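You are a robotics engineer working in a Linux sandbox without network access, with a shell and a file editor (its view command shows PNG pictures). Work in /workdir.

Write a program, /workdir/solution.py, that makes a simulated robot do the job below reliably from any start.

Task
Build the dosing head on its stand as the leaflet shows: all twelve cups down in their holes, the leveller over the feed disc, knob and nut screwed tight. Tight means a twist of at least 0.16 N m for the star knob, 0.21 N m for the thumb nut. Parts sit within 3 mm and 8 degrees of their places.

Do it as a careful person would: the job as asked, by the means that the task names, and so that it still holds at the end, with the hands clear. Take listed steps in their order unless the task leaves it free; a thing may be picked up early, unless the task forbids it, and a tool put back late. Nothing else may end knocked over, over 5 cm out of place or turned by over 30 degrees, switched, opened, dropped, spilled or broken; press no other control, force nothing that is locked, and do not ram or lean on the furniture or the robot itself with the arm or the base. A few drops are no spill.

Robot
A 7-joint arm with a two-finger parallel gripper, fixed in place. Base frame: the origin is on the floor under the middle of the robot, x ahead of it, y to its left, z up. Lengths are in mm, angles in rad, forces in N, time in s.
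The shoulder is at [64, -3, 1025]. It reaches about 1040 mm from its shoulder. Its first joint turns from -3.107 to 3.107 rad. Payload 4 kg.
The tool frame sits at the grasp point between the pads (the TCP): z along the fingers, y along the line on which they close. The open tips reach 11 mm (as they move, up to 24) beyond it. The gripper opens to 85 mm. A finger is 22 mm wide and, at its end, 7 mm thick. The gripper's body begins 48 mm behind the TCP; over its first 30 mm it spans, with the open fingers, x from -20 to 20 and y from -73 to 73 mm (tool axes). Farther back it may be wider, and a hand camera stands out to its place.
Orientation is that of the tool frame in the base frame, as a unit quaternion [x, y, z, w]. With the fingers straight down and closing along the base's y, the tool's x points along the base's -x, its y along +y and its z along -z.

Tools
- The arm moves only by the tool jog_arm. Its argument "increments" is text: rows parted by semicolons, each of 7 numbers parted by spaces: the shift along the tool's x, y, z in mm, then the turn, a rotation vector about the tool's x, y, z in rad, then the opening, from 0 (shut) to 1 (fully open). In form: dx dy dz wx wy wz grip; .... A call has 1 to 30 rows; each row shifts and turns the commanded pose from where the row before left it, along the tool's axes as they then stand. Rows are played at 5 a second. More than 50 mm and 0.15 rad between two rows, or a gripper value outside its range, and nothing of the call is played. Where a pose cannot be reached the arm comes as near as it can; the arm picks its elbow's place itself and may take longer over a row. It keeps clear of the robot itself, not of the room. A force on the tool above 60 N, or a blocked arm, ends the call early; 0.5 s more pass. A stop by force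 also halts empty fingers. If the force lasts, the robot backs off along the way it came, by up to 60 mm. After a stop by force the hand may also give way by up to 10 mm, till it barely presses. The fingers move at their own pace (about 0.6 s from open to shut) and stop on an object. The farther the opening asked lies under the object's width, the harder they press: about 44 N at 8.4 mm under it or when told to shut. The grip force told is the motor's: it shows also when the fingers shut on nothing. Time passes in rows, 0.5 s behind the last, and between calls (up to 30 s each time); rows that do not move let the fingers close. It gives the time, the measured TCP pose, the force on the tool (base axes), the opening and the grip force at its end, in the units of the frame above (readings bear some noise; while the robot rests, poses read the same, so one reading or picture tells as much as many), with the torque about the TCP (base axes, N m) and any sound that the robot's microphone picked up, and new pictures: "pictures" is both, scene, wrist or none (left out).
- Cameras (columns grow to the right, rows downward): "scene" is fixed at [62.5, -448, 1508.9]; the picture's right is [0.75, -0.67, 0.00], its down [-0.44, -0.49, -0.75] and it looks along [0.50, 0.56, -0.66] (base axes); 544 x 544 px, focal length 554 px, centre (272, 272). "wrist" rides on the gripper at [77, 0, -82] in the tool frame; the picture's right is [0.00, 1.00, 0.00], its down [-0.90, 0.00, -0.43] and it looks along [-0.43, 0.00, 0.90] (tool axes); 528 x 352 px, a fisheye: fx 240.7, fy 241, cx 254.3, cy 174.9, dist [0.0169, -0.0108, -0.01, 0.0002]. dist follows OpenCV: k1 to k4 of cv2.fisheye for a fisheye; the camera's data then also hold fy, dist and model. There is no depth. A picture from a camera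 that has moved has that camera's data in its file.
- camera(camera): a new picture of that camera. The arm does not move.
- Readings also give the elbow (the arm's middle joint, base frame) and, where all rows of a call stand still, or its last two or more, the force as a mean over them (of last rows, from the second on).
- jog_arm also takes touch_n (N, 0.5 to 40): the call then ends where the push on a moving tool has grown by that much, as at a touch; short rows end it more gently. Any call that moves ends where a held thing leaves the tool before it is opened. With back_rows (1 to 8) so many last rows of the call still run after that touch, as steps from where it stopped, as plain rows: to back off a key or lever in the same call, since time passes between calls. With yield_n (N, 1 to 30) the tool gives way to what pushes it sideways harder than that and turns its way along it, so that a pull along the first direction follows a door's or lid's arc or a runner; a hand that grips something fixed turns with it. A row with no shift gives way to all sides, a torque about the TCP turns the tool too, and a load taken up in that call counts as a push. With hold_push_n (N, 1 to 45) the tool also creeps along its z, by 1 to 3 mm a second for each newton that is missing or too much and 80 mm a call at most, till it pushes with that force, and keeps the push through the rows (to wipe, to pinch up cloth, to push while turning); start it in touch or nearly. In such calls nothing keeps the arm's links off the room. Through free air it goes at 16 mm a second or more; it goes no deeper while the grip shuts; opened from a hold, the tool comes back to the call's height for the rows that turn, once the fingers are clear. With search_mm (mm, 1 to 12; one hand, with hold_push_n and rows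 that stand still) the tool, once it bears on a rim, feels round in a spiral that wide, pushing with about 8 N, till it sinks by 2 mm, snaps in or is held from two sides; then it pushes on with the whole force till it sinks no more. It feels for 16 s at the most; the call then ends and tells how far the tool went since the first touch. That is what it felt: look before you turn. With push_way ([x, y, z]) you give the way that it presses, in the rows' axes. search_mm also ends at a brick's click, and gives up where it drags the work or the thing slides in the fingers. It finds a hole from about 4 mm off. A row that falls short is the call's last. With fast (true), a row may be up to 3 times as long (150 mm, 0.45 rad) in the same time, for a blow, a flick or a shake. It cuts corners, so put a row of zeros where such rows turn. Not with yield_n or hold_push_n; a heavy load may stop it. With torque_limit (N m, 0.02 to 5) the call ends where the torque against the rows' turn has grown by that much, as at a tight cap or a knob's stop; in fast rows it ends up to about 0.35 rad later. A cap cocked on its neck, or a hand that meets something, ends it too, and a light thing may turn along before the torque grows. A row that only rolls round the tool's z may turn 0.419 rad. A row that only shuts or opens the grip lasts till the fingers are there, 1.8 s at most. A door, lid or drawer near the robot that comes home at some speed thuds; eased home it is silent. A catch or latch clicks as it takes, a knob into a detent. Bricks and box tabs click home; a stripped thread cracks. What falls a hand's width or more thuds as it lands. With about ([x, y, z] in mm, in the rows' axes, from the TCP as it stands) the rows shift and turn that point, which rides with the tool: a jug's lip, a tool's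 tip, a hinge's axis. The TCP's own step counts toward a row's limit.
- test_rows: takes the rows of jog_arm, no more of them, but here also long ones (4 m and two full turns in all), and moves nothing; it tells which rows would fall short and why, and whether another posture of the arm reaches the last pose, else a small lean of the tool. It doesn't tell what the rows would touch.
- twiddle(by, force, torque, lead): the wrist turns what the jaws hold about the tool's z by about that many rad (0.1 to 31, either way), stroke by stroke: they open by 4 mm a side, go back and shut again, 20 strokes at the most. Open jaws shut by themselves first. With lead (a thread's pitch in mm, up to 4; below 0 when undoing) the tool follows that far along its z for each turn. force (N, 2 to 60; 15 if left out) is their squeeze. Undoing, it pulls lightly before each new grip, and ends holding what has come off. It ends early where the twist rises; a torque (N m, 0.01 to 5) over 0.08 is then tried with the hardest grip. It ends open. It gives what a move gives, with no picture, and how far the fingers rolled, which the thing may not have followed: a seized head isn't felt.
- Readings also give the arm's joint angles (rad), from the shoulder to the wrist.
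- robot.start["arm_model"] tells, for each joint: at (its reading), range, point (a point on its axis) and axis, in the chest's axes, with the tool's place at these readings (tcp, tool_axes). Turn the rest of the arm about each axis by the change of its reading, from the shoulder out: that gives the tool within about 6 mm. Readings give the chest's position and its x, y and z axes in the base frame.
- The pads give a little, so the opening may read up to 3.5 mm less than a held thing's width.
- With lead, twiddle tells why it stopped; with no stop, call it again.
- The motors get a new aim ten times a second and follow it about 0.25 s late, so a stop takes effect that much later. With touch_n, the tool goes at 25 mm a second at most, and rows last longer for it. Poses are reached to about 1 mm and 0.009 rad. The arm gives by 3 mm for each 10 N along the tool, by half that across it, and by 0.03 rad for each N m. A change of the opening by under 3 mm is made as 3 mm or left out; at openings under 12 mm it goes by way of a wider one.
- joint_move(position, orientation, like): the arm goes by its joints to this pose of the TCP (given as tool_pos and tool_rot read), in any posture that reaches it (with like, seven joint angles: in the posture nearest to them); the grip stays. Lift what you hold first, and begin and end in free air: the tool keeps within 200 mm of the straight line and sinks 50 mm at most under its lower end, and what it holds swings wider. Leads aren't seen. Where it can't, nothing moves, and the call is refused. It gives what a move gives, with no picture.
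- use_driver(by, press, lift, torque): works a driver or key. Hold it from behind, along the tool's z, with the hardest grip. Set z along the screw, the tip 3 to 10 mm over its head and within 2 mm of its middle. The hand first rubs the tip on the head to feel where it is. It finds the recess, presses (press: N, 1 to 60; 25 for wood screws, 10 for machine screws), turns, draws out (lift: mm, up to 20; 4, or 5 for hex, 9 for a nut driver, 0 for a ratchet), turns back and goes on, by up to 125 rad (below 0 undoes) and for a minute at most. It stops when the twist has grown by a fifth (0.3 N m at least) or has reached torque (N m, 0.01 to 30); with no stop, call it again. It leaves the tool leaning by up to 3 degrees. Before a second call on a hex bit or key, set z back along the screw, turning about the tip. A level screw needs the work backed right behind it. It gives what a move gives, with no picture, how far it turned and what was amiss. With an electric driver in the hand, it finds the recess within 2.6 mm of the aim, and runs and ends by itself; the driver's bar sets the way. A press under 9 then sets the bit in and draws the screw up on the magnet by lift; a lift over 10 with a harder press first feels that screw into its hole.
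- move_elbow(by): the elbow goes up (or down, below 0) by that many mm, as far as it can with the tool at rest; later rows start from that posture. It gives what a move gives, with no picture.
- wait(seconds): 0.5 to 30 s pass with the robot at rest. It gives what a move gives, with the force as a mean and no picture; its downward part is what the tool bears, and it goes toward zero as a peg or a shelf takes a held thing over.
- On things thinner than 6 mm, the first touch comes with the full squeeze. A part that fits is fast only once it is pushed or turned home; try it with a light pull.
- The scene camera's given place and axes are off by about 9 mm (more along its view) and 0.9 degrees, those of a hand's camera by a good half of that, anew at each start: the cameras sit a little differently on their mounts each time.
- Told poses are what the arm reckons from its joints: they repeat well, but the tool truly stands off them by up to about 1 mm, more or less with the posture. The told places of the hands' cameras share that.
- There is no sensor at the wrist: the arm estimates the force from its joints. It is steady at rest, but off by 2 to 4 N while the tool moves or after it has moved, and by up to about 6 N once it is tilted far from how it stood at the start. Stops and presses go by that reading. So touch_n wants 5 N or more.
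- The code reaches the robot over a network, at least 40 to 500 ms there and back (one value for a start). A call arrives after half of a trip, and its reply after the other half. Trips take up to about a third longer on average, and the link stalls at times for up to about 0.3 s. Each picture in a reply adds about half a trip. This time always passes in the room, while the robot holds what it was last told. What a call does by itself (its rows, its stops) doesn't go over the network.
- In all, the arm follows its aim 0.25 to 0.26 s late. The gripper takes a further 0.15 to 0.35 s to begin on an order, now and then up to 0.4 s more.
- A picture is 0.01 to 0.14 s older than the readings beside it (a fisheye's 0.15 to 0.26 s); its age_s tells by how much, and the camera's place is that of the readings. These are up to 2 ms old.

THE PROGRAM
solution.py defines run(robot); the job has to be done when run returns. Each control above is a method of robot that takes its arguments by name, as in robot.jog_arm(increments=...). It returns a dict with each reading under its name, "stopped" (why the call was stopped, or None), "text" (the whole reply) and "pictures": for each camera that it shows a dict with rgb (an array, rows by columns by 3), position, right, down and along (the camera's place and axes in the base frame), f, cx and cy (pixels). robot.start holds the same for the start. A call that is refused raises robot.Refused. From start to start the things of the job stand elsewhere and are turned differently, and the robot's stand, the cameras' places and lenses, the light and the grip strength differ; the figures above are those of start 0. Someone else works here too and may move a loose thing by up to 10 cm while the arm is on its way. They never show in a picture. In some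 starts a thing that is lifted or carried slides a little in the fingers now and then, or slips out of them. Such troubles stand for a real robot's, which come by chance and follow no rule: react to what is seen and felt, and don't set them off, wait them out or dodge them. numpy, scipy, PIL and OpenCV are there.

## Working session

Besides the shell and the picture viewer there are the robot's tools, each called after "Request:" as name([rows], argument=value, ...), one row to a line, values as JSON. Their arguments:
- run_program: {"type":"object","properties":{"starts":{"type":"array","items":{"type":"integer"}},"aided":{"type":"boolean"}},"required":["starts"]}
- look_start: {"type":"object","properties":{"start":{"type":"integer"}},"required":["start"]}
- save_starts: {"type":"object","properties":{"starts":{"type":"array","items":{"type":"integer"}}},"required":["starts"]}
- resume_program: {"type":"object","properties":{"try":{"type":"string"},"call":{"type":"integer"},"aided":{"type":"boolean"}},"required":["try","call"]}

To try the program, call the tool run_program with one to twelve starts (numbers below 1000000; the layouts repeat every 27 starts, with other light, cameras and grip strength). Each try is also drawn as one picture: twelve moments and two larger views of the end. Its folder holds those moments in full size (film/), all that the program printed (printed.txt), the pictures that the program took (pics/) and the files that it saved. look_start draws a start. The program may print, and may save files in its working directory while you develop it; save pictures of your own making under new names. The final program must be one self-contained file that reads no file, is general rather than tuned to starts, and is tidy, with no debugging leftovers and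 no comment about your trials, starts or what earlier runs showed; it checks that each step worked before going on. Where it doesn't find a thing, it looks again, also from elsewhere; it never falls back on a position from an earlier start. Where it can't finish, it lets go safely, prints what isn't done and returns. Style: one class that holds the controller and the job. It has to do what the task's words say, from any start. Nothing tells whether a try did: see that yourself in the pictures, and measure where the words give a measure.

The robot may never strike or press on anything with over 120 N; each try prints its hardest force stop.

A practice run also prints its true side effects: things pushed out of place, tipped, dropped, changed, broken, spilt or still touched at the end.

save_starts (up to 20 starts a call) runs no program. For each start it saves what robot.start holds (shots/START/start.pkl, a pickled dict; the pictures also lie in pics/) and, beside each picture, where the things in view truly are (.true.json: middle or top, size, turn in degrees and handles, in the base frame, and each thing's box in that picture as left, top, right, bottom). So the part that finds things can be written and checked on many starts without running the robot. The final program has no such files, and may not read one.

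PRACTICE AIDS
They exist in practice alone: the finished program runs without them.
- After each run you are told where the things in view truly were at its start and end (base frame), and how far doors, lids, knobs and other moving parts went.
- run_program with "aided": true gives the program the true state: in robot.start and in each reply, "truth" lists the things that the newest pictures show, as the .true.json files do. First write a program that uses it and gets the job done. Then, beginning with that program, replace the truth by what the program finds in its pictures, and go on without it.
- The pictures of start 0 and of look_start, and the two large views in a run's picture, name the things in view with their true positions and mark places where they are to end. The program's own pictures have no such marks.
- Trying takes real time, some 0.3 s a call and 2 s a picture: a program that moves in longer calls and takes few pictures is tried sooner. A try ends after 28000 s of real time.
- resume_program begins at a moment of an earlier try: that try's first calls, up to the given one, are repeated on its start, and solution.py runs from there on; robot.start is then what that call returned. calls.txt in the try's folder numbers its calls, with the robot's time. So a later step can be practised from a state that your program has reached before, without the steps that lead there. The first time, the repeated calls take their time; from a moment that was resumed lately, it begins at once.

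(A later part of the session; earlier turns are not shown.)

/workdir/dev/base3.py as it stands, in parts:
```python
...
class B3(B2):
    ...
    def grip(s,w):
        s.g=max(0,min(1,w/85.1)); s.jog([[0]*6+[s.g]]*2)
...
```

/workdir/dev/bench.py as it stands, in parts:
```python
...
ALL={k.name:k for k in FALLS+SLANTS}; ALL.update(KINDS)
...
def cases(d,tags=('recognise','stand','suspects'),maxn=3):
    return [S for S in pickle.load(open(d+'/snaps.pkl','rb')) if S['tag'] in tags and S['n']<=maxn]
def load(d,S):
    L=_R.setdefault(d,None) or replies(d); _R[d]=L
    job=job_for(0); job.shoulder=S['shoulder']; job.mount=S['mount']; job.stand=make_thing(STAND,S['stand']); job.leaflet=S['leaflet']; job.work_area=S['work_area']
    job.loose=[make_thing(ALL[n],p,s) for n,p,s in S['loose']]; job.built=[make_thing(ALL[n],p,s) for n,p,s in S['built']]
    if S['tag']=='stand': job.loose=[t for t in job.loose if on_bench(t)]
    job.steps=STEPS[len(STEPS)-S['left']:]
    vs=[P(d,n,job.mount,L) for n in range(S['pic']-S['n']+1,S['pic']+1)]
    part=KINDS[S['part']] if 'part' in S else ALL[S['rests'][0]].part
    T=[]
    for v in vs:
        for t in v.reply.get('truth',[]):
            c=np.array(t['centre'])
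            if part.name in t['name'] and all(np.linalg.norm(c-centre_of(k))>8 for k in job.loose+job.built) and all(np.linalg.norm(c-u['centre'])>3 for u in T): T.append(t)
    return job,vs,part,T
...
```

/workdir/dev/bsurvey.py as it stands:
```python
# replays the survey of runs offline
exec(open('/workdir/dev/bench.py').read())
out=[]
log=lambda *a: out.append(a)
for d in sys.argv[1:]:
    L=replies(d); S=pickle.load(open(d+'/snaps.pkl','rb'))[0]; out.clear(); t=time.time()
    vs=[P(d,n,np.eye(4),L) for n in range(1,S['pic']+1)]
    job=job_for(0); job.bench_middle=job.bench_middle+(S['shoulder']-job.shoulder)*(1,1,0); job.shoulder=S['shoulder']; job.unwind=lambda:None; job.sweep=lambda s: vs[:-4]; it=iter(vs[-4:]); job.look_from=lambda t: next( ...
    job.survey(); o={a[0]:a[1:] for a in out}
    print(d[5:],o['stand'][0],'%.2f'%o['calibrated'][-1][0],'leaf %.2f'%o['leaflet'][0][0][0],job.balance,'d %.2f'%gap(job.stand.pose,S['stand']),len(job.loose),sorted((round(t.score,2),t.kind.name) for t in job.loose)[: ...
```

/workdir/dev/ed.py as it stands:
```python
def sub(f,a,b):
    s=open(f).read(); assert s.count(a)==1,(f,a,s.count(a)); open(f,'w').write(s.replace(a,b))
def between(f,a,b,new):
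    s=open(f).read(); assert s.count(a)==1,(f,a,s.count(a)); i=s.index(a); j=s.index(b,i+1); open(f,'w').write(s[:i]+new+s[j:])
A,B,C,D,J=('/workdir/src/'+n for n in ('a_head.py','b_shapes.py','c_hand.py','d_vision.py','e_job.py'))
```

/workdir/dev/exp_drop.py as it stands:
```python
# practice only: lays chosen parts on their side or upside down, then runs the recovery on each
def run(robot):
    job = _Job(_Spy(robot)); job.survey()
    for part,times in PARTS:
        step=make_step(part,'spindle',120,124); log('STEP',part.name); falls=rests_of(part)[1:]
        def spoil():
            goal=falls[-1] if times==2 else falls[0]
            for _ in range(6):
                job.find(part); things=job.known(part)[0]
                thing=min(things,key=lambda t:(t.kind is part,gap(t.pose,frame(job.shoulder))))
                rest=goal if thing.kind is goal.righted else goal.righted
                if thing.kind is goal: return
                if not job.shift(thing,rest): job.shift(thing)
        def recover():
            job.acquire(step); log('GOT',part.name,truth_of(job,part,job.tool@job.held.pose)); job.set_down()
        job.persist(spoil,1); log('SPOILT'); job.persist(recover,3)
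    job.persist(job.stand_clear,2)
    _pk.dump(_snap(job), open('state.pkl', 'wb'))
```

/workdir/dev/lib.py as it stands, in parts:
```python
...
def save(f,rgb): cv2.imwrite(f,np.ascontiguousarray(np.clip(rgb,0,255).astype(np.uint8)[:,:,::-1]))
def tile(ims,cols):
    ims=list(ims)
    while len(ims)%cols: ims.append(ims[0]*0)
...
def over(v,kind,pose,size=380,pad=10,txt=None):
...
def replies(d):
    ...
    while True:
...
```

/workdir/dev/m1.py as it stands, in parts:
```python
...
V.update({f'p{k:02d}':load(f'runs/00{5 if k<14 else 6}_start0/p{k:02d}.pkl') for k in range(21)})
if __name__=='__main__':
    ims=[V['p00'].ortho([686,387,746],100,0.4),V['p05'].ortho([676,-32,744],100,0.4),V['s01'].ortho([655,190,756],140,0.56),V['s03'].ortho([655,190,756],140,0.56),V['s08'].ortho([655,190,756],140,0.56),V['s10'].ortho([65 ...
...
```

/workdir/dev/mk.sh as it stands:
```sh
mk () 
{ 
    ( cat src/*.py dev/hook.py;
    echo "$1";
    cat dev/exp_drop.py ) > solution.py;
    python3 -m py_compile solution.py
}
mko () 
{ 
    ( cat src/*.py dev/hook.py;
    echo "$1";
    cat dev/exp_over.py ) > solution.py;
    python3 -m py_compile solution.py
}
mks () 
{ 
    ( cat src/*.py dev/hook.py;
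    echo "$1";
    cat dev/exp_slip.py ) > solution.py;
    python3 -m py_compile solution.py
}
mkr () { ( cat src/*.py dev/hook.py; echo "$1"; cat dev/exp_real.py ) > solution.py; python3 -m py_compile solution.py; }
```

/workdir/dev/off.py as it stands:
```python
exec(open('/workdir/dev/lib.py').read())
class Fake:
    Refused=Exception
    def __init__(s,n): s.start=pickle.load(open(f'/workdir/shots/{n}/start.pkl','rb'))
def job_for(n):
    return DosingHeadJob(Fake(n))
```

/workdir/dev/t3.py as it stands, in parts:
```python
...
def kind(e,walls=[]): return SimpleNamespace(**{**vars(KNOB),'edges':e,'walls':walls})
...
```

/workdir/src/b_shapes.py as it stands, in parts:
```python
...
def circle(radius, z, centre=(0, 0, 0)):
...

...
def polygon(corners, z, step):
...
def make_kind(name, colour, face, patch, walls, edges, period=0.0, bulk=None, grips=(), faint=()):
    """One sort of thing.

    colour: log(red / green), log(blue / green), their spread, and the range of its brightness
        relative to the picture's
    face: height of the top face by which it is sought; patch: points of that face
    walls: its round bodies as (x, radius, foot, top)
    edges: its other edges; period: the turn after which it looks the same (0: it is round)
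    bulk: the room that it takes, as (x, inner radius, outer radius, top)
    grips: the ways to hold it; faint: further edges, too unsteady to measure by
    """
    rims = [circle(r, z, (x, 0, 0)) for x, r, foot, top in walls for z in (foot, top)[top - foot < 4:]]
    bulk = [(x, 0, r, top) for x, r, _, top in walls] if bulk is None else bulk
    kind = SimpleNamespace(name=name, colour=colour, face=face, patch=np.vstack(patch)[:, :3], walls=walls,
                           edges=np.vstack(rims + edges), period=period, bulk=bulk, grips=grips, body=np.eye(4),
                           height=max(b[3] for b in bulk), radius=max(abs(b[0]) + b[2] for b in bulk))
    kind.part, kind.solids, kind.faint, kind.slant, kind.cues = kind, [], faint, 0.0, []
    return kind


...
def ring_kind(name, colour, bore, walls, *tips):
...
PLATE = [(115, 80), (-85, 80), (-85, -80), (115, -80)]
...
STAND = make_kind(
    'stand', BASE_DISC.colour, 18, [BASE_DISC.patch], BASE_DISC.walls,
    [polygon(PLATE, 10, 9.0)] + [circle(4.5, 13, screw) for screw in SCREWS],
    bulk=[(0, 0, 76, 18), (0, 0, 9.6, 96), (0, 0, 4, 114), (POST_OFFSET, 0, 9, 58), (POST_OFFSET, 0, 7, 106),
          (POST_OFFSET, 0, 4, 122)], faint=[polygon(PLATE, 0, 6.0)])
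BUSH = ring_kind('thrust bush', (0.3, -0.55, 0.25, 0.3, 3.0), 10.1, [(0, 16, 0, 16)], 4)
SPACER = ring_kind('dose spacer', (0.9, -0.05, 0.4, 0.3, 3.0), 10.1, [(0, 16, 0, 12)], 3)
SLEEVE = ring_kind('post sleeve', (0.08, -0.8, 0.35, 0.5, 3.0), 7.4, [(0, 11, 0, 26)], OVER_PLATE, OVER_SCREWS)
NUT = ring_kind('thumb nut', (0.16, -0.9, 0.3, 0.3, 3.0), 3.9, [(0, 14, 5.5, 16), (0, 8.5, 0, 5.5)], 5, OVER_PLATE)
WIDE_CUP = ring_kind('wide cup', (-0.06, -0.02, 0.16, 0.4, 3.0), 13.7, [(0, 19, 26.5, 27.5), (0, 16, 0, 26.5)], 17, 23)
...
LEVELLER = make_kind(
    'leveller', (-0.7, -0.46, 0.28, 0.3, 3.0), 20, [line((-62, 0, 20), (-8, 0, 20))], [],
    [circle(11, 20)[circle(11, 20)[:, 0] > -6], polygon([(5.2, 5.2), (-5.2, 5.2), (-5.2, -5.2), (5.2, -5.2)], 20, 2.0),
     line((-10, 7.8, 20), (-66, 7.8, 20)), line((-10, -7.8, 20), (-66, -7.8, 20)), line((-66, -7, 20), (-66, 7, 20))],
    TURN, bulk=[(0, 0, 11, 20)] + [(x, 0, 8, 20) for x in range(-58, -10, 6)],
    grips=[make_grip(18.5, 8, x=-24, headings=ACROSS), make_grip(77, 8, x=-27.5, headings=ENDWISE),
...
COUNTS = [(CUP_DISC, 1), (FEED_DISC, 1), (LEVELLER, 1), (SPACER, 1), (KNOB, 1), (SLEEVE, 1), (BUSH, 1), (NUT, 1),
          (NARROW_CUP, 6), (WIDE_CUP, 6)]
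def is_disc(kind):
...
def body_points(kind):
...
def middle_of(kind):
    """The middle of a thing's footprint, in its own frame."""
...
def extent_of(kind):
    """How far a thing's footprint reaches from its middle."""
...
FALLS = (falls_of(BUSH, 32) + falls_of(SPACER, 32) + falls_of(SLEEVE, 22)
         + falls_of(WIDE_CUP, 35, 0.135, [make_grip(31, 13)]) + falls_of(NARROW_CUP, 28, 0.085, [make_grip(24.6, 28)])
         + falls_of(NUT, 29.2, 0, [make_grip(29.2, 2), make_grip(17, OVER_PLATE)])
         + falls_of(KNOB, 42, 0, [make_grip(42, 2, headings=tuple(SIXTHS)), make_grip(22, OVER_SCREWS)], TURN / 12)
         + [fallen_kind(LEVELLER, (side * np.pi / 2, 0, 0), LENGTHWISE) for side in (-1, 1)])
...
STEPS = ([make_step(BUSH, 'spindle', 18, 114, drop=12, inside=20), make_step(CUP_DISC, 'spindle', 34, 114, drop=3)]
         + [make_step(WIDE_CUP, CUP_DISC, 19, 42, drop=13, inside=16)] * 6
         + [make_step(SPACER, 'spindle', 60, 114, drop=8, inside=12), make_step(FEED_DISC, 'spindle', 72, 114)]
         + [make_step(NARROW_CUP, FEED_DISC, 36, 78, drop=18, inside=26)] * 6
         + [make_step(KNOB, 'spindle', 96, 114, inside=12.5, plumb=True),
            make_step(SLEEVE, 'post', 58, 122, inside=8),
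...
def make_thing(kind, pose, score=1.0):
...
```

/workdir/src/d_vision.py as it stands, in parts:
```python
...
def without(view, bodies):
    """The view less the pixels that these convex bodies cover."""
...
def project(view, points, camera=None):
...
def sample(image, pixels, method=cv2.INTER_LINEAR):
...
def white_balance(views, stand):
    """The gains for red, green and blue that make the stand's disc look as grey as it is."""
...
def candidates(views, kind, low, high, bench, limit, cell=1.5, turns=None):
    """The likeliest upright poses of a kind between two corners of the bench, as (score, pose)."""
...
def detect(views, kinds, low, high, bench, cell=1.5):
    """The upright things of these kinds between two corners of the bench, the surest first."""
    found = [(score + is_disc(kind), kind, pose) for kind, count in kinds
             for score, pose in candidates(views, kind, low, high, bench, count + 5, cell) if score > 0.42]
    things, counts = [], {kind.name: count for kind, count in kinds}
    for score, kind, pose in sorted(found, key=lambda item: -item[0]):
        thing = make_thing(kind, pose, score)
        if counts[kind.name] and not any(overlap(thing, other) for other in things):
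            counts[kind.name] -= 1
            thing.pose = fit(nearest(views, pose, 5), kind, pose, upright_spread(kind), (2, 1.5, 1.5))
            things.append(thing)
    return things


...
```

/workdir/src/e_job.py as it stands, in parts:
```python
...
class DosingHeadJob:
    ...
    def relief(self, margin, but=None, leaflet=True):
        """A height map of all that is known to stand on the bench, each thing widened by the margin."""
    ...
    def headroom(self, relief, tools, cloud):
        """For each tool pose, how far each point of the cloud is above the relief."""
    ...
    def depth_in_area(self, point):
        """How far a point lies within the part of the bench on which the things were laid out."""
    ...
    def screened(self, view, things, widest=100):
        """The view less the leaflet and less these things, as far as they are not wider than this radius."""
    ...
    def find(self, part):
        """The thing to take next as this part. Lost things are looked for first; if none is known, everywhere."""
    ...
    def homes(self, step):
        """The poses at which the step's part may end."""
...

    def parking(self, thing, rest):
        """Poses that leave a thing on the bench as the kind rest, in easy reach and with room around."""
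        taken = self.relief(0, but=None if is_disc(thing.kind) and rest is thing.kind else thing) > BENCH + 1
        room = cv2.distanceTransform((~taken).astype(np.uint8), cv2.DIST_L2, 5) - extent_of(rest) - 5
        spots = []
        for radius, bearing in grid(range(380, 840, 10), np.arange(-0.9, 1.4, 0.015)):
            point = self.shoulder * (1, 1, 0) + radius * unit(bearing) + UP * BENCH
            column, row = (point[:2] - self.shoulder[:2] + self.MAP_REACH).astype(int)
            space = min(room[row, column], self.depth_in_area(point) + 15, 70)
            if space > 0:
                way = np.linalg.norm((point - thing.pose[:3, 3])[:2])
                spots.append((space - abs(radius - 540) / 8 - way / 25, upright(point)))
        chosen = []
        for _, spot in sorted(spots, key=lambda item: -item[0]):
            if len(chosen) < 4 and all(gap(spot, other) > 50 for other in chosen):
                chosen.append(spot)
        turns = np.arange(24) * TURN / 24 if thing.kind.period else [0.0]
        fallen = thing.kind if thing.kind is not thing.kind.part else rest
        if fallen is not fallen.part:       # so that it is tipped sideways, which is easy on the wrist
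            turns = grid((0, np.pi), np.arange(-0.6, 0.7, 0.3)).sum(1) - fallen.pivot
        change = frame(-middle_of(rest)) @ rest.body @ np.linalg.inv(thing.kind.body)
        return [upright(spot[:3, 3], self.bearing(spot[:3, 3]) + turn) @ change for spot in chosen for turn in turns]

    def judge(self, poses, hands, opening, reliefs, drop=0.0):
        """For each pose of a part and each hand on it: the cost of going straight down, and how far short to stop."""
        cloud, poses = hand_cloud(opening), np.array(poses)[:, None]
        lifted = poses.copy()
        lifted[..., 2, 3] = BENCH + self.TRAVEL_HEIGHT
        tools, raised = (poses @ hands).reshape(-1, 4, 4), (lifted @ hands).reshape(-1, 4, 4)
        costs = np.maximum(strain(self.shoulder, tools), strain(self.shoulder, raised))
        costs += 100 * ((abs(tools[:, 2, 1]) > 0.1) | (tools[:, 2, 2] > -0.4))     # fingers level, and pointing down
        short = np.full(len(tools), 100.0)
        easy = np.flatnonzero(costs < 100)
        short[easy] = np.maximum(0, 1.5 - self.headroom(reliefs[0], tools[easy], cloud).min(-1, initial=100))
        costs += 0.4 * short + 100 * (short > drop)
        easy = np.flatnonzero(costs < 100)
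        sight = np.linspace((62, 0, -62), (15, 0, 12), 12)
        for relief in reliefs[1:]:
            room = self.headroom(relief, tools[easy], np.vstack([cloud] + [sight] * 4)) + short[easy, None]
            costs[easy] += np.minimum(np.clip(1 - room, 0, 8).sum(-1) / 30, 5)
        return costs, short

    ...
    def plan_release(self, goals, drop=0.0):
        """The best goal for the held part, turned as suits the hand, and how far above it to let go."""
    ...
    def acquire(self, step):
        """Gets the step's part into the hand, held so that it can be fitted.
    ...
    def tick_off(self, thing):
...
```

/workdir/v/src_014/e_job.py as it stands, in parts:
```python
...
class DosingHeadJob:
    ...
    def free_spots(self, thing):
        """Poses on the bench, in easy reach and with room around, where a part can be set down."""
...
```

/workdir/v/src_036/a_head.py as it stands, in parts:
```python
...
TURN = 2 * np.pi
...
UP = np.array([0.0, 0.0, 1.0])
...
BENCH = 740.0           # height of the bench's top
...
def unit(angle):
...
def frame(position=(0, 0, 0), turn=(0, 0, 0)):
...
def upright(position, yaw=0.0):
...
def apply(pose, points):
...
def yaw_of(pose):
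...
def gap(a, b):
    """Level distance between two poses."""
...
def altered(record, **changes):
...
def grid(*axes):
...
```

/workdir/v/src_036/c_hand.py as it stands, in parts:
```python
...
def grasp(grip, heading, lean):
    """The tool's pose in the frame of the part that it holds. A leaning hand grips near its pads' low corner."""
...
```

```bash
cd /workdir && python3 - <<'E'
exec(open('dev/ed.py').read())
sub(B,"""    kind.part, kind.solids, kind.faint, kind.slant, kind.cues = kind, [], faint, 0.0, []
""","""    kind.part, kind.solids, kind.faint, kind.slant, kind.cues, kind.looks = kind, [], faint, 0.0, [], [kind]
""")
sub(B,"""NUT = ring_kind(""","""# Glare may wash out the top faces of these two; their bores still show the colour.
BUSH.looks.append(altered(BUSH, colour=(0.35, -0.55, 0.25, 0.2, 0.55), patch=circle(7.1, BUSH.face)[:, :3]))
SLEEVE.looks.append(altered(SLEEVE, colour=(0.3, -1.55, 0.4, 0.25, 0.7), patch=circle(4.4, SLEEVE.face)[:, :3]))
NUT = ring_kind(""")
sub(D,"""    found = [(score + is_disc(kind), kind, pose) for kind, count in kinds
             for score, pose in candidates(views, kind, low,""","""    found = [(score + is_disc(kind), kind, pose) for kind, count in kinds for look in kind.looks
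             for score, pose in candidates(views, look, low,""")
E
cat > /tmp/t8.py <<'E'
exec(open('/workdir/dev/bench.py').read())
log=lambda *a: None
for d in sys.argv[1:]:
    L=replies(d); S=pickle.load(open(d+'/snaps.pkl','rb'))[0]
    vs=[P(d,n,S['mount'],L) for n in range(1,S['pic']+1)]; bal=white_balance(vs[-4:],S['stand'])
    job=job_for(0); job.leaflet=S['leaflet']
    for v in vs: v.balance=bal
    vs=[job.screened(v,[make_thing(STAND,S['stand'])]) for v in vs]
    o=[]
    for K in (BUSH,SLEEVE):
        true=[p for n,p,s in S['loose'] if n==K.name]
        m=S['shoulder'][:2]+(480,150)
        f=candidates(vs,K.looks[1],m-700,m+700,BENCH,3,2.0)
        true=true or [f[0][1]]
        ph=[(round(s,2),min((gap(p,q),n) for n,q,_ in S['loose'])[1]) for v in vs for s,p in candidates([v],K.looks[1],v.camera[:2,3]-220,v.camera[:2,3]+220,BENCH,3) if gap(p,true[0])>12]
        o+=[K.name[:6],'%.2f/%.0f'%(f[0][0],gap(f[0][1],true[0])),'phantom',max(ph,default=0)]
    print(d[5:],*o)
E
(python3 /tmp/t8.py runs/037_start22[0-7] &  python3 /tmp/t8.py runs/035_* runs/033_*; wait)
```

```text
035_start60 thrust 0.55/2 phantom (0.31, 'thumb nut') post s 0.55/2 phantom (0.32, 'post sleeve')
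035_start68 thrust 0.54/1 phantom (0.28, 'dose spacer') post s 0.77/1 phantom (0.47, 'thrust bush')
035_start74 thrust 0.55/2 phantom (0.3, 'thumb nut') post s 0.49/0 phantom (0.56, 'thrust bush')
033_start41 thrust 0.54/0 phantom (0.27, 'narrow cup') post s 0.72/0 phantom (0.61, 'thrust bush')
033_start47 thrust 0.56/2 phantom (0.3, 'dose spacer') post s 0.48/0 phantom (0.47, 'thrust bush')
033_start58 thrust 0.55/0 phantom (0.29, 'narrow cup') post s 0.58/1 phantom (0.37, 'post sleeve')
037_start220 thrust 0.51/1 phantom (0.27, 'dose spacer') post s 0.57/1 phantom (0.4, 'post sleeve')
037_start221 thrust 0.48/3 phantom (0.3, 'dose spacer') post s 0.61/1 phantom (0.38, 'post sleeve')
037_start222 thrust 0.50/2 phantom (0.3, 'narrow cup') post s 0.60/0 phantom (0.31, 'post sleeve')
037_start223 thrust 0.46/3 phantom (0.34, 'narrow cup') post s 0.59/1 phantom (0.32, 'thumb nut')
037_start224 thrust 0.52/2 phantom (0.32, 'thumb nut') post s 0.58/1 phantom (0.41, 'post sleeve')
037_start225 thrust 0.58/1 phantom (0.31, 'dose spacer') post s 0.71/2 phantom (0.32, 'post sleeve')
037_start226 thrust 0.53/0 phantom (0.29, 'narrow cup') post s 0.58/1 phantom (0.65, 'thrust bush')
037_start227 thrust 0.47/1 phantom (0.31, 'dose spacer') post s 0.55/1 phantom (0.3, 'thrust bush')
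```

```bash
cd /workdir && sed -i 's/colour=(0.3, -1.55, 0.4, 0.25, 0.7)/colour=(0.26, -1.7, 0.35, 0.3, 0.7)/' src/b_shapes.py && (python3 /tmp/t8.py runs/037_start22[0467] &  python3 /tmp/t8.py runs/035_start{68,74} runs/033_start4*; wait)
```

```text
037_start220 thrust 0.51/1 phantom (0.27, 'dose spacer') post s 0.51/1 phantom (0.29, 'post sleeve')
037_start224 thrust 0.52/2 phantom (0.32, 'thumb nut') post s 0.44/1 phantom (0.34, 'post sleeve')
037_start226 thrust 0.53/0 phantom (0.29, 'narrow cup') post s 0.47/1 phantom (0.43, 'thrust bush')
037_start227 thrust 0.47/1 phantom (0.31, 'dose spacer') post s 0.46/1 phantom (0.25, 'thrust bush')
035_start68 thrust 0.54/1 phantom (0.28, 'dose spacer') post s 0.73/1 phantom (0.33, 'thrust bush')
035_start74 thrust 0.55/2 phantom (0.3, 'thumb nut') post s 0.42/0 phantom (0.38, 'thrust bush')
033_start41 thrust 0.54/0 phantom (0.27, 'narrow cup') post s 0.66/0 phantom (0.42, 'thrust bush')
033_start47 thrust 0.56/2 phantom (0.3, 'dose spacer') post s 0.39/0 phantom (0.33, 'thrust bush')
```

```bash
cd /workdir && python3 - <<'E'
exec(open('dev/ed.py').read())
between(B,"# Glare may wash out","NUT = ring_kind(","")
sub(B,"SPACER = ring_kind(","""BUSH.looks.append(altered(      # where glare washes out its top face, its bore still shows the colour
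    BUSH, colour=(0.35, -0.55, 0.25, 0.2, 0.55), patch=circle(7.1, BUSH.face)[:, :3]))
SPACER = ring_kind(""")
sub(B,"(0.08, -0.8, 0.35, 0.5, 3.0)","(0.07, -0.6, 0.35, 0.6, 3.0)")
E
sed -i 's/K.looks\[1\]/K.looks[-1]/g; s/for K in (BUSH,SLEEVE)/for K in (SLEEVE,)/' /tmp/t8.py; (python3 /tmp/t8.py runs/037_start2{16,17,18,19,20,24,26,27} &  python3 /tmp/t8.py runs/035_* runs/033_* runs/032_*; wait)
```

```text
037_start216 post s 0.81/0 phantom (0.7, 'thrust bush')
037_start217 post s 0.79/1 phantom (0.77, 'thrust bush')
037_start218 post s 0.78/2 phantom (0.59, 'thrust bush')
037_start219 post s 0.79/1 phantom (0.77, 'thrust bush')
037_start220 post s 0.70/1 phantom (0.66, 'thrust bush')
037_start224 post s 0.75/1 phantom (0.64, 'thrust bush')
037_start226 post s 0.57/1 phantom (0.59, 'thrust bush')
037_start227 post s 0.69/1 phantom (0.58, 'thrust bush')
035_start60 post s 0.69/2 phantom (0.79, 'thrust bush')
035_start68 post s 0.75/1 phantom (0.55, 'thrust bush')
035_start74 post s 0.59/0 phantom (0.6, 'thrust bush')
033_start41 post s 0.83/0 phantom (0.66, 'thrust bush')
033_start47 post s 0.51/0 phantom (0.6, 'thrust bush')
033_start58 post s 0.75/1 phantom (0.63, 'thrust bush')
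032_start25 post s 0.71/1 phantom (0.6, 'thrust bush')
032_start31 post s 0.75/1 phantom (0.61, 'thrust bush')
032_start40 post s 0.76/0 phantom (0.62, 'thrust bush')
```

```bash
cd /workdir && cat > dev/bconf.py <<'E'
# confusion between kinds in the surveys: (sought kind, true thing) -> worst margin, highest score
exec(open('/workdir/dev/bench.py').read())
log=lambda *a: None
exec(sys.argv[1]); res={}; low={}
for d in sys.argv[2:]:
    L=replies(d); S=pickle.load(open(d+'/snaps.pkl','rb'))[0]
    vs=[P(d,n,S['mount'],L) for n in range(1,S['pic']+1)]; bal=white_balance(vs[-4:],S['stand'])
    job=job_for(0); job.leaflet=S['leaflet']
    for v in vs: v.balance=bal
    plate = apply(S['stand'], polygon(PLATE, 10, 20.0)[:, :3])
    vs=[without(job.screened(v,[make_thing(STAND,S['stand'])]),[plate]) for v in vs]; m=S['shoulder'][:2]+(480,150)
    for tag,views,c,r in [('multi',vs,m,700)]+[('single',[v],v.camera[:2,3],200) for v in vs[:-4]]:
        F={}
        for K,n in COUNTS[2:]:
            for look in K.looks:
                for s,p in candidates(views,look,c-r,c+r,BENCH,n+6,2.0):
                    g,i=min((gap(p,q),i) for i,(_,q,_) in enumerate(S['loose'])); name=S['loose'][i][0]
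                    if g>(85 if 'disc' in name else 30): i,name=-1,'nothing'
                    F[K.name,i,name]=max(F.get((K.name,i,name),0),s)
        for (k,i,name),s in F.items():
            if k!=name and s>0.38:
                o=res.setdefault((tag,k,name),[9,0,0]); o[0]=min(o[0],F.get((name,i,name),0)-s); o[1]=max(o[1],s); o[2]+=F.get((name,i,name),0)<s>0.42
            if k==name and tag=='multi': low[k]=min(low.get(k,1),round(s,2))
for k,o in sorted(res.items()): print(*k,sep=' | ',end=': '); print('margin %.2f max %.2f wins %d'%tuple(o))
print(low)
E
R="$(ls -d runs/037_* runs/035_* runs/033_*)"; (python3 dev/bconf.py "SLEEVE.colour=(0.08,-0.8,0.35,0.5,3.0)" $R > /tmp/c1.txt & python3 dev/bconf.py pass $R > /tmp/c2.txt; wait); cat /tmp/c1.txt; echo NEW; grep 'sleeve' /tmp/c2.txt
```

```text
Still running in the background as job /tmp/bash_jobs.1000/70c79887f3e5 (pid 4298).
```

```bash
cat /tmp/bash_jobs.1000/70c79887f3e5/stdout /tmp/bash_jobs.1000/70c79887f3e5/stderr
```

```text
multi | leveller | nothing: margin -0.61 max 0.61 wins 18
multi | narrow cup | feed disc: margin -0.54 max 0.54 wins 5
multi | narrow cup | nothing: margin -0.43 max 0.43 wins 2
multi | narrow cup | wide cup: margin 0.27 max 0.45 wins 0
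multi | post sleeve | thumb nut: margin 0.30 max 0.52 wins 0
multi | thrust bush | thumb nut: margin 0.21 max 0.53 wins 0
multi | thumb nut | post sleeve: margin 0.22 max 0.43 wins 0
multi | wide cup | feed disc: margin -0.44 max 0.44 wins 3
multi | wide cup | narrow cup: margin 0.27 max 0.65 wins 0
multi | wide cup | nothing: margin -0.47 max 0.47 wins 5
multi | wide cup | star knob: margin 0.11 max 0.46 wins 0
multi | wide cup | thrust bush: margin 0.10 max 0.45 wins 0
multi | wide cup | thumb nut: margin 0.30 max 0.52 wins 0
single | leveller | nothing: margin -0.73 max 0.73 wins 61
single | narrow cup | dose spacer: margin 0.02 max 0.45 wins 0
single | narrow cup | feed disc: margin -0.70 max 0.70 wins 64
single | narrow cup | nothing: margin -0.58 max 0.58 wins 20
single | narrow cup | star knob: margin -0.45 max 0.45 wins 1
single | narrow cup | thrust bush: margin -0.36 max 0.67 wins 6
single | narrow cup | thumb nut: margin -0.35 max 0.48 wins 4
single | narrow cup | wide cup: margin -0.47 max 0.78 wins 14
single | post sleeve | nothing: margin -0.46 max 0.46 wins 1
single | post sleeve | thrust bush: margin 0.10 max 0.60 wins 0
single | post sleeve | thumb nut: margin -0.15 max 0.74 wins 1
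single | star knob | nothing: margin -0.38 max 0.38 wins 0
single | star knob | wide cup: margin -0.41 max 0.43 wins 2
single | thrust bush | post sleeve: margin 0.36 max 0.42 wins 0
single | thrust bush | thumb nut: margin 0.08 max 0.58 wins 0
single | thumb nut | post sleeve: margin 0.07 max 0.74 wins 0
single | thumb nut | thrust bush: margin 0.22 max 0.49 wins 0
single | wide cup | cup disc: margin -0.45 max 0.45 wins 4
single | wide cup | dose spacer: margin -0.06 max 0.57 wins 5
single | wide cup | feed disc: margin -0.66 max 0.66 wins 67
single | wide cup | narrow cup: margin -0.47 max 0.86 wins 4
single | wide cup | nothing: margin -0.71 max 0.71 wins 107
single | wide cup | post sleeve: margin 0.03 max 0.49 wins 0
single | wide cup | star knob: margin -0.50 max 0.50 wins 6
single | wide cup | thrust bush: margin -0.04 max 0.62 wins 2
single | wide cup | thumb nut: margin -0.45 max 0.66 wins 6
{'leveller': 0.65, 'dose spacer': 0.58, 'star knob': 0.54, 'post sleeve': 0.39, 'thrust bush': 0.54, 'thumb nut': 0.64, 'narrow cup': 0.75, 'wide cup': 0.66}
NEW
multi | post sleeve | feed disc: margin -0.38 max 0.38 wins 0
multi | post sleeve | nothing: margin -0.51 max 0.51 wins 1
multi | post sleeve | thrust bush: margin 0.39 max 0.39 wins 0
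multi | post sleeve | thumb nut: margin 0.36 max 0.46 wins 0
multi | thumb nut | post sleeve: margin 0.33 max 0.43 wins 0
single | post sleeve | feed disc: margin -0.40 max 0.40 wins 0
single | post sleeve | narrow cup: margin 0.32 max 0.44 wins 0
single | post sleeve | nothing: margin -0.60 max 0.60 wins 2
single | post sleeve | thrust bush: margin 0.03 max 0.72 wins 0
single | post sleeve | thumb nut: margin -0.15 max 0.62 wins 4
single | thrust bush | post sleeve: margin 0.34 max 0.42 wins 0
single | thumb nut | post sleeve: margin -0.01 max 0.74 wins 1
single | wide cup | post sleeve: margin 0.17 max 0.49 wins 0
{'leveller': 0.65, 'dose spacer': 0.58, 'star knob': 0.54, 'post sleeve': 0.57, 'thrust bush': 0.54, 'thumb nut': 0.64, 'narrow cup': 0.75, 'wide cup': 0.66}
```

```bash
cd /workdir && cat > /tmp/t9.py <<'E'
exec(open('/workdir/dev/bench.py').read())
log=lambda *a: None
res=[]; res2=[]
for d in glob.glob('runs/037_*')+glob.glob('runs/035_*'):
    L=replies(d); S=pickle.load(open(d+'/snaps.pkl','rb'))[0]
    vs=[P(d,n,S['mount'],L) for n in range(1,S['pic']+1)]; bal=white_balance(vs[-4:],S['stand'])
    job=job_for(0); job.leaflet=S['leaflet']
    for v in vs: v.balance=bal
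    plate = apply(S['stand'], polygon(PLATE, 10, 20.0)[:, :3])
    vs=[without(job.screened(v,[make_thing(STAND,S['stand'])]),[plate]) for v in vs]; m=S['shoulder'][:2]+(480,150)
    true=[p for n,p,s in S['loose'] if n=='leveller'][0]
    f=candidates(vs,LEVELLER,m-700,m+700,BENCH,6,2.0)
    s,p=[(s,p) for s,p in f if gap(p,true)>30][0]
    v=max(vs,key=lambda v: sample(v.clear,project(v,apply(p,LEVELLER.patch))).mean()-gap(v.camera,p)/500)
    res.append((s,over(v,LEVELLER,p,200,pad=25,txt='%.2f/%.2f %d %d'%(s,f[0][0],*p[:2,3]))))
    b=[(s,i,p) for i,v in enumerate(vs[:-4]) for s,p in candidates([v],WIDE_CUP,v.camera[:2,3]-200,v.camera[:2,3]+200,BENCH,9,2.0) if all(gap(p,q)>(90 if 'disc' in n else 35) for n,q,_ in S['loose'])]
    s,i,p=max(b,key=lambda x:x[0]); res2.append((s,over(vs[i],WIDE_CUP,p,200,pad=25,txt='%.2f %d %d'%(s,*p[:2,3]))))
save('/tmp/a.png',tile([i for r in (res,res2) for s,i in sorted(r,key=lambda x:-x[0])[:6]],6))
E
python3 /tmp/t9.py
```

```text
(no output)
```

View /tmp/a.png

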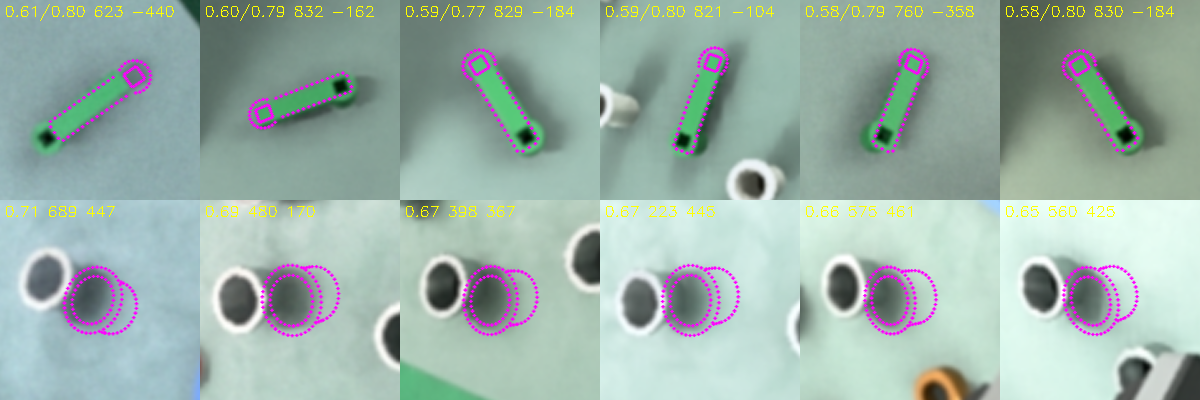

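```bash
cd /workdir && cat > dev/simright.py <<'E'
# plans, with ideal execution, the recovery of parts fallen at random places
exec(open('/workdir/dev/bench.py').read())
log=lambda *a: None
exec(sys.argv[1])
class Sim(DosingHeadJob):
    def pick(s,thing,plan):
        s.loose=[t for t in s.loose if t is not thing]; s.held=SimpleNamespace(kind=thing.kind,grip=plan.grip,pose=np.linalg.inv(plan.hand)); s.src=thing; return True
    def set_down(s,rest=None,trusted=True):
        kind=s.held.kind; pose,_=s.plan_release(s.parking(make_thing(kind,s.src.pose),rest or kind),s.SET_DOWN_DROP)
        rest=rest or kind; s.moves.append(('R' if rest is not kind else 's' if kind is not kind.part else 'o')+'~'*bool(s.held.grip.rough)); s.held=None
        s.loose.append(make_thing(rest,pose@kind.body@np.linalg.inv(rest.body)))
def setup(S,idx,rng,upside):
    job=Sim(Fake(0)); job.shoulder=S['shoulder']; job.stand=make_thing(STAND,S['stand']); job.leaflet=S['leaflet']; job.work_area=S['work_area']
    job.loose=[make_thing(ALL[n],p,s) for n,p,s in S['loose']]; job.moves=[]
    for step in STEPS[:idx]:
        t=job.find(step.kind); job.loose=[o for o in job.loose if o is not t]; job.tick_off(make_thing(step.kind,job.homes(step)[0]))
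    t=job.find(STEPS[idx].kind); job.loose=[o for o in job.loose if o is not t]
    kinds=[k for k in FALLS if k.part is t.kind]; k=kinds[-1] if upside else kinds[0]; R=job.relief(1)
    while True:
        p=upright(t.pose[:3,3]+(*rng.normal(0,45,2),0),rng.uniform(0,TURN))
        if job.headroom(R,p,body_points(k)*(1,1,0)).min()>-0.5 and job.depth_in_area(p[:3,3])>-50: break
    job.loose.append(make_thing(k,p)); return job,k,p
if __name__=='__main__' and len(sys.argv)>2:
  tot=bad=0
  for d in sys.argv[2:]:
    S=pickle.load(open(d+'/snaps.pkl','rb'))[0]; o=[]; t0=time.time()
    if len(S['loose'])<20: continue
    for idx,up in ((0,0),(2,0),(3,1),(7,0),(8,0),(10,0),(11,1),(16,0),(17,0),(18,0),(19,1)):
        job,k,p=setup(S,idx,np.random.default_rng(idx+int(d.split('start')[1])*100),up)
        try: job.acquire(STEPS[idx]); r=''.join(job.moves)
        except RuntimeError as e: r='FAIL(%s r%d)'%(''.join(job.moves)[:6],gap(p,frame(job.shoulder))); bad+=1
        tot+=1; o.append('%d:%s'%(idx,r))
    print(d[5:],*o,'%.0fs'%(time.time()-t0),flush=True)
  print(bad,'of',tot)
E
export OMP_NUM_THREADS=1; (timeout 550 python3 dev/simright.py pass runs/037_start2{16,17,18,19,20,21} > /tmp/s1.txt 2>&1 & timeout 550 python3 dev/simright.py pass runs/037_start2{26,22,23,24,25,27} > /tmp/s2.txt 2>&1; wait); cat /tmp/s1.txt /tmp/s2.txt
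```

```text
037_start216 0:sR 2:FAIL(ssssss r739) 3:RsR 7:R 8:sR 10:ssR 11:FAIL(Ro r605) 16:R 17:R 18:sR 19:RsR 47s
037_start217 0:sR 2:sssR 3:RsR 7:R 8:R 10:sR 11:FAIL(Rooooo r606) 16:R 17:FAIL(ssssss r403) 18:R 19:FAIL(R r680) 71s
037_start218 0:R 2:R 3:RsR 7:R 8:R 10:R 11:Rs~R 16:R 17:R 18:sR 19:FAIL(R r626) 22s
037_start219 0:R 2:R 3:Rs~R 7:R 8:sR 10:sR 11:RsR 16:sR 17:sR 18:FAIL(ssssss r716) 19:FAIL(R r548) 38s
037_start220 0:sR 2:sssR 3:Rs~sR 7:R 8:sR 10:ssR 11:FAIL(Ro r581) 16:R 17:R 18:sR 19:FAIL(R r539) 33s
037_start221 0:R 2:R 3:Rs~ssR 7:R 8:R 10:sR 11:FAIL(R r383) 16:sR 17:FAIL(ssssss r446) 18:sR 19:FAIL(R r581) 46s
13 of 66
037_start226 0:sR 2:R 3:FAIL(Rooooo r749) 7:R 8:R 10:R 11:FAIL(R r456) 16:R 17:ssR 18:ssR 19:FAIL(R r673) 46s
037_start222 0:sR 2:ssR 3:FAIL(R r707) 7:R 8:R 10:R 11:Rs~R 16:R 17:R 18:sR 19:FAIL(R r357) 23s
037_start223 0:R 2:sR 3:RsR 7:R 8:sR 10:sR 11:FAIL(R r544) 16:R 17:R 18:ssR 19:FAIL(R r753) 23s
037_start224 0:R 2:R 3:RsR 7:R 8:R 10:R 11:RsR 16:R 17:R 18:R 19:FAIL(R r380) 17s
037_start225 0:sR 2:R 3:Rs~sssR 7:R 8:sssR 10:ssR 11:Rs~sR 16:R 17:R 18:s~R 19:FAIL(R r584) 39s
037_start227 0:sR 2:FAIL(ssssss r747) 3:FAIL(R r704) 7:R 8:sR 10:R 11:FAIL(R r539) 16:sR 17:R 18:s~ssR 19:FAIL(R r418) 38s
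13 of 66
```

```bash
cd /workdir && python3 - <<'E'
exec(open('dev/ed.py').read())
sub('dev/simright.py',"        s.loose.append(make_thing(rest,pose@kind.body@np.linalg.inv(rest.body)))\n","""        p=pose@kind.body; q=p@np.linalg.inv(rest.body)
        if q[2,2]<0.999:
            c=apply(p,UP*rest.part.height/2); q=upright((*c[:2],BENCH),np.arctan2(p[1,2],p[0,2]))
        if rest.solids: q=upright(q[:3,3]+(*s.rng.normal(0,3,2),0),yaw_of(q)+s.rng.normal(0,0.08))
        s.loose.append(make_thing(rest,q))
""")
sub('dev/simright.py',"job.moves=[]","job.moves=[]; job.rng=rng")
between(J,"    def parking(self, thing, rest):","    def judge(",'''    def free_spots(self, thing, rest):
        """Points of the bench, in easy reach and with room around, at which a thing may be left as the kind rest."""
        taken = self.relief(0, but=None if is_disc(thing.kind) and rest is thing.kind else thing) > BENCH + 1
        room = cv2.distanceTransform((~taken).astype(np.uint8), cv2.DIST_L2, 5) - extent_of(rest) - 5
        spots = []
        for radius, bearing in grid(range(380, 840, 10), np.arange(-0.9, 1.4, 0.015)):
            point = self.shoulder * (1, 1, 0) + radius * unit(bearing) + UP * BENCH
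            column, row = (point[:2] - self.shoulder[:2] + self.MAP_REACH).astype(int)
            space = min(room[row, column], self.depth_in_area(point) + 15, 70)
            if space > 0:
                way = np.linalg.norm((point - thing.pose[:3, 3])[:2])
                spots.append((space - abs(radius - 540) / 8 - way / 25, point))
        chosen = []
        for _, spot in sorted(spots, key=lambda item: -item[0]):
            if len(chosen) < SPOTS and all(np.linalg.norm(spot - other) > 50 for other in chosen):
                chosen.append(spot)
        return chosen

    def handiest(self, thing, kind, poses):
        """Of the poses at which a thing may be left lying as this kind, those from which it is best stood up."""
        grip, reliefs = kind.grips[0], self.reliefs(thing)
        hands = np.array([grasp(grip, heading, lean) for heading, lean in grid(grip.headings, self.LEANS)])
        goals = poses @ frame(middle_of(kind) - middle_of(kind.part)) @ np.linalg.inv(kind.body)
        puts = self.judge(goals, hands, grip.release, reliefs, self.SET_DOWN_DROP)[0].reshape(len(goals), -1).min(0)
        picks = self.judge(poses, hands[puts < 100], grip.opening, reliefs)[0].reshape(len(poses), -1)
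        costs = (picks + puts[puts < 100]).min(1, initial=100)
        return poses[costs <= costs.min() + SLACK]

    def parking(self, thing, rest):
        """Poses that leave a thing on a free spot of the bench as the kind rest."""
        turns = np.arange(24) * TURN / 24 if thing.kind.period or rest.period else [0.0]
        spots = self.free_spots(thing, rest)[:4 if thing.kind is rest.part else None]
        poses = np.array([upright(spot, turn) @ frame(-middle_of(rest)) for spot in spots for turn in turns])
        if spots and rest.solids:
            poses = self.handiest(thing, rest, poses)
        return [pose @ rest.body @ np.linalg.inv(thing.kind.body) for pose in poses]

''')
E
cat > dev/simall.sh <<'E'
export OMP_NUM_THREADS=1; cd /workdir
(timeout 560 python3 dev/simright.py "$1" runs/037_start2{16,17,18,19,20,21} > /tmp/s1.txt 2>&1 & timeout 560 python3 dev/simright.py "$1" runs/037_start2{26,22,23,24,25,27} > /tmp/s2.txt 2>&1; wait); cat /tmp/s1.txt /tmp/s2.txt
E
bash dev/simall.sh "SPOTS=8;SLACK=6"
```

```text
037_start216 0:sR 2:sR 3:RR 7:R 8:sR 10:sR 11:RR 16:R 17:R 18:ssR 19:RR 39s
037_start217 0:sR 2:sR 3:RR 7:R 8:R 10:sR 11:RR 16:R 17:sR 18:R 19:RR 35s
037_start218 0:R 2:R 3:RR 7:R 8:R 10:R 11:RR 16:R 17:R 18:sR 19:RR 23s
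037_start219 0:R 2:R 3:RR 7:R 8:sR 10:sR 11:RR 16:sR 17:sR 18:sR 19:RR 37s
037_start220 0:sR 2:sR 3:RR 7:R 8:sR 10:sR 11:RR 16:R 17:R 18:ssR 19:RR 41s
037_start221 0:R 2:R 3:RR 7:R 8:R 10:sR 11:RR 16:ssR 17:sR 18:sR 19:RR 38s
0 of 66
037_start226 0:sR 2:R 3:RR 7:R 8:R 10:R 11:RR 16:R 17:sR 18:sR 19:RR 29s
037_start222 0:sR 2:sR 3:RR 7:R 8:R 10:R 11:RR 16:R 17:R 18:sR 19:RR 31s
037_start223 0:R 2:sR 3:RR 7:R 8:sR 10:sR 11:RR 16:R 17:R 18:sR 19:RR 34s
037_start224 0:R 2:R 3:RR 7:R 8:R 10:R 11:RR 16:R 17:R 18:R 19:RR 21s
037_start225 0:sR 2:R 3:RR 7:R 8:sR 10:sR 11:RR 16:R 17:R 18:s~R 19:RR 35s
037_start227 0:sR 2:sR 3:RR 7:R 8:sR 10:R 11:RR 16:sR 17:R 18:s~R 19:RR 39s
0 of 66
```

```bash
cd /workdir && python3 - <<'E'
exec(open('dev/ed.py').read())
sub(J,"len(chosen) < SPOTS","len(chosen) < 8")
sub(J,"""        picks = self.judge(poses, hands[puts < 100], grip.opening, reliefs)[0].reshape(len(poses), -1)
        costs = (picks + puts[puts < 100]).min(1, initial=100)
        return poses[costs <= costs.min() + SLACK]
""","""        picks = self.judge(poses, hands, grip.opening, reliefs)[0].reshape(len(poses), -1)
        costs = (picks + puts).min(1, initial=100)
        return poses[costs < costs.min() + 6]
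""")
sub('dev/simright.py',"k=kinds[-1] if upside else kinds[0]; R=job.relief(1)","k=t.kind if upside==2 else kinds[-1] if upside else kinds[0]; R=job.relief(4 if upside==2 else 1)")
sub('dev/simright.py',"for idx,up in ((0,0),(2,0),(3,1),(7,0),(8,0),(10,0),(11,1),(16,0),(17,0),(18,0),(19,1)):","for n,(idx,up) in enumerate(CASES):")
sub('dev/simright.py',"exec(sys.argv[1])","CASES=((0,0),(2,0),(3,1),(7,0),(8,0),(10,0),(11,1),(16,0),(17,0),(18,0),(19,1)); SEED=0\nexec(sys.argv[1])")
sub('dev/simright.py',"default_rng(idx+","default_rng(SEED+n+")
sub('dev/simright.py',"o.append('%d:%s'%(idx,r))","o+=['%d/%d:%s'%(n,idx,r)]*(len(r.replace('~',''))>2-(up==2))")
sub('dev/simright.py',"    print(d[5:],*o,","    if o: print(d[5:],*o,")
import glob,pickle
best={}
for f in sorted(glob.glob('runs/*/snaps.pkl')):
    try: S=pickle.load(open(f,'rb'))[0]
    except Exception: continue
    if len(S['loose'])==20 and len(S['loose'][0])==3: best[int(f.split('start')[1].split('/')[0])%27]=f[:-10]
open('dev/layouts.txt','w').write('\n'.join(best[k] for k in sorted(best))+'\n'); print(sorted(best))
E
cat > dev/simall.sh <<'E'
export OMP_NUM_THREADS=1; cd /workdir
(timeout 570 python3 dev/simright.py "$1" $(sed -n '1~2p' dev/layouts.txt) > /tmp/s1.txt 2>&1 & timeout 570 python3 dev/simright.py "$1" $(sed -n '2~2p' dev/layouts.txt) > /tmp/s2.txt 2>&1; wait); cat /tmp/s1.txt /tmp/s2.txt
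E
bash dev/simall.sh "CASES=[(i,2) for i in (0,1,1,2,3,8,9,9,10,11,16,16,16,17,18,18,18,19,19)]"
```

```text
[0, 1, 2, 3, 4, 5, 6, 7, 8, 9, 10, 11, 12, 13, 14, 15, 16, 17, 18, 19, 20, 21, 22, 23, 24, 25, 26]
0 of 266
0 of 247
```

```bash
cd /workdir && bash dev/simall.sh "SEED=50;CASES=((0,0),(2,0),(3,1),(10,0),(11,1),(16,0),(16,1),(17,0),(18,0),(19,0))"
```

```text
037_start220 5/16:ssR 57s
037_start224 5/16:ssR 51s
037_start219 6/16:RsR 61s
037_start221 5/16:ssR 78s
037_start227 5/16:ssR 68s
029_start19 0/0:ssR 48s
```

```bash
cd /workdir && cp -r src v/src_038 && source dev/mk.sh && mkr "WHICH=(0,2,3,4,5,10,11,12,17)"
```

```text
(no output)
```

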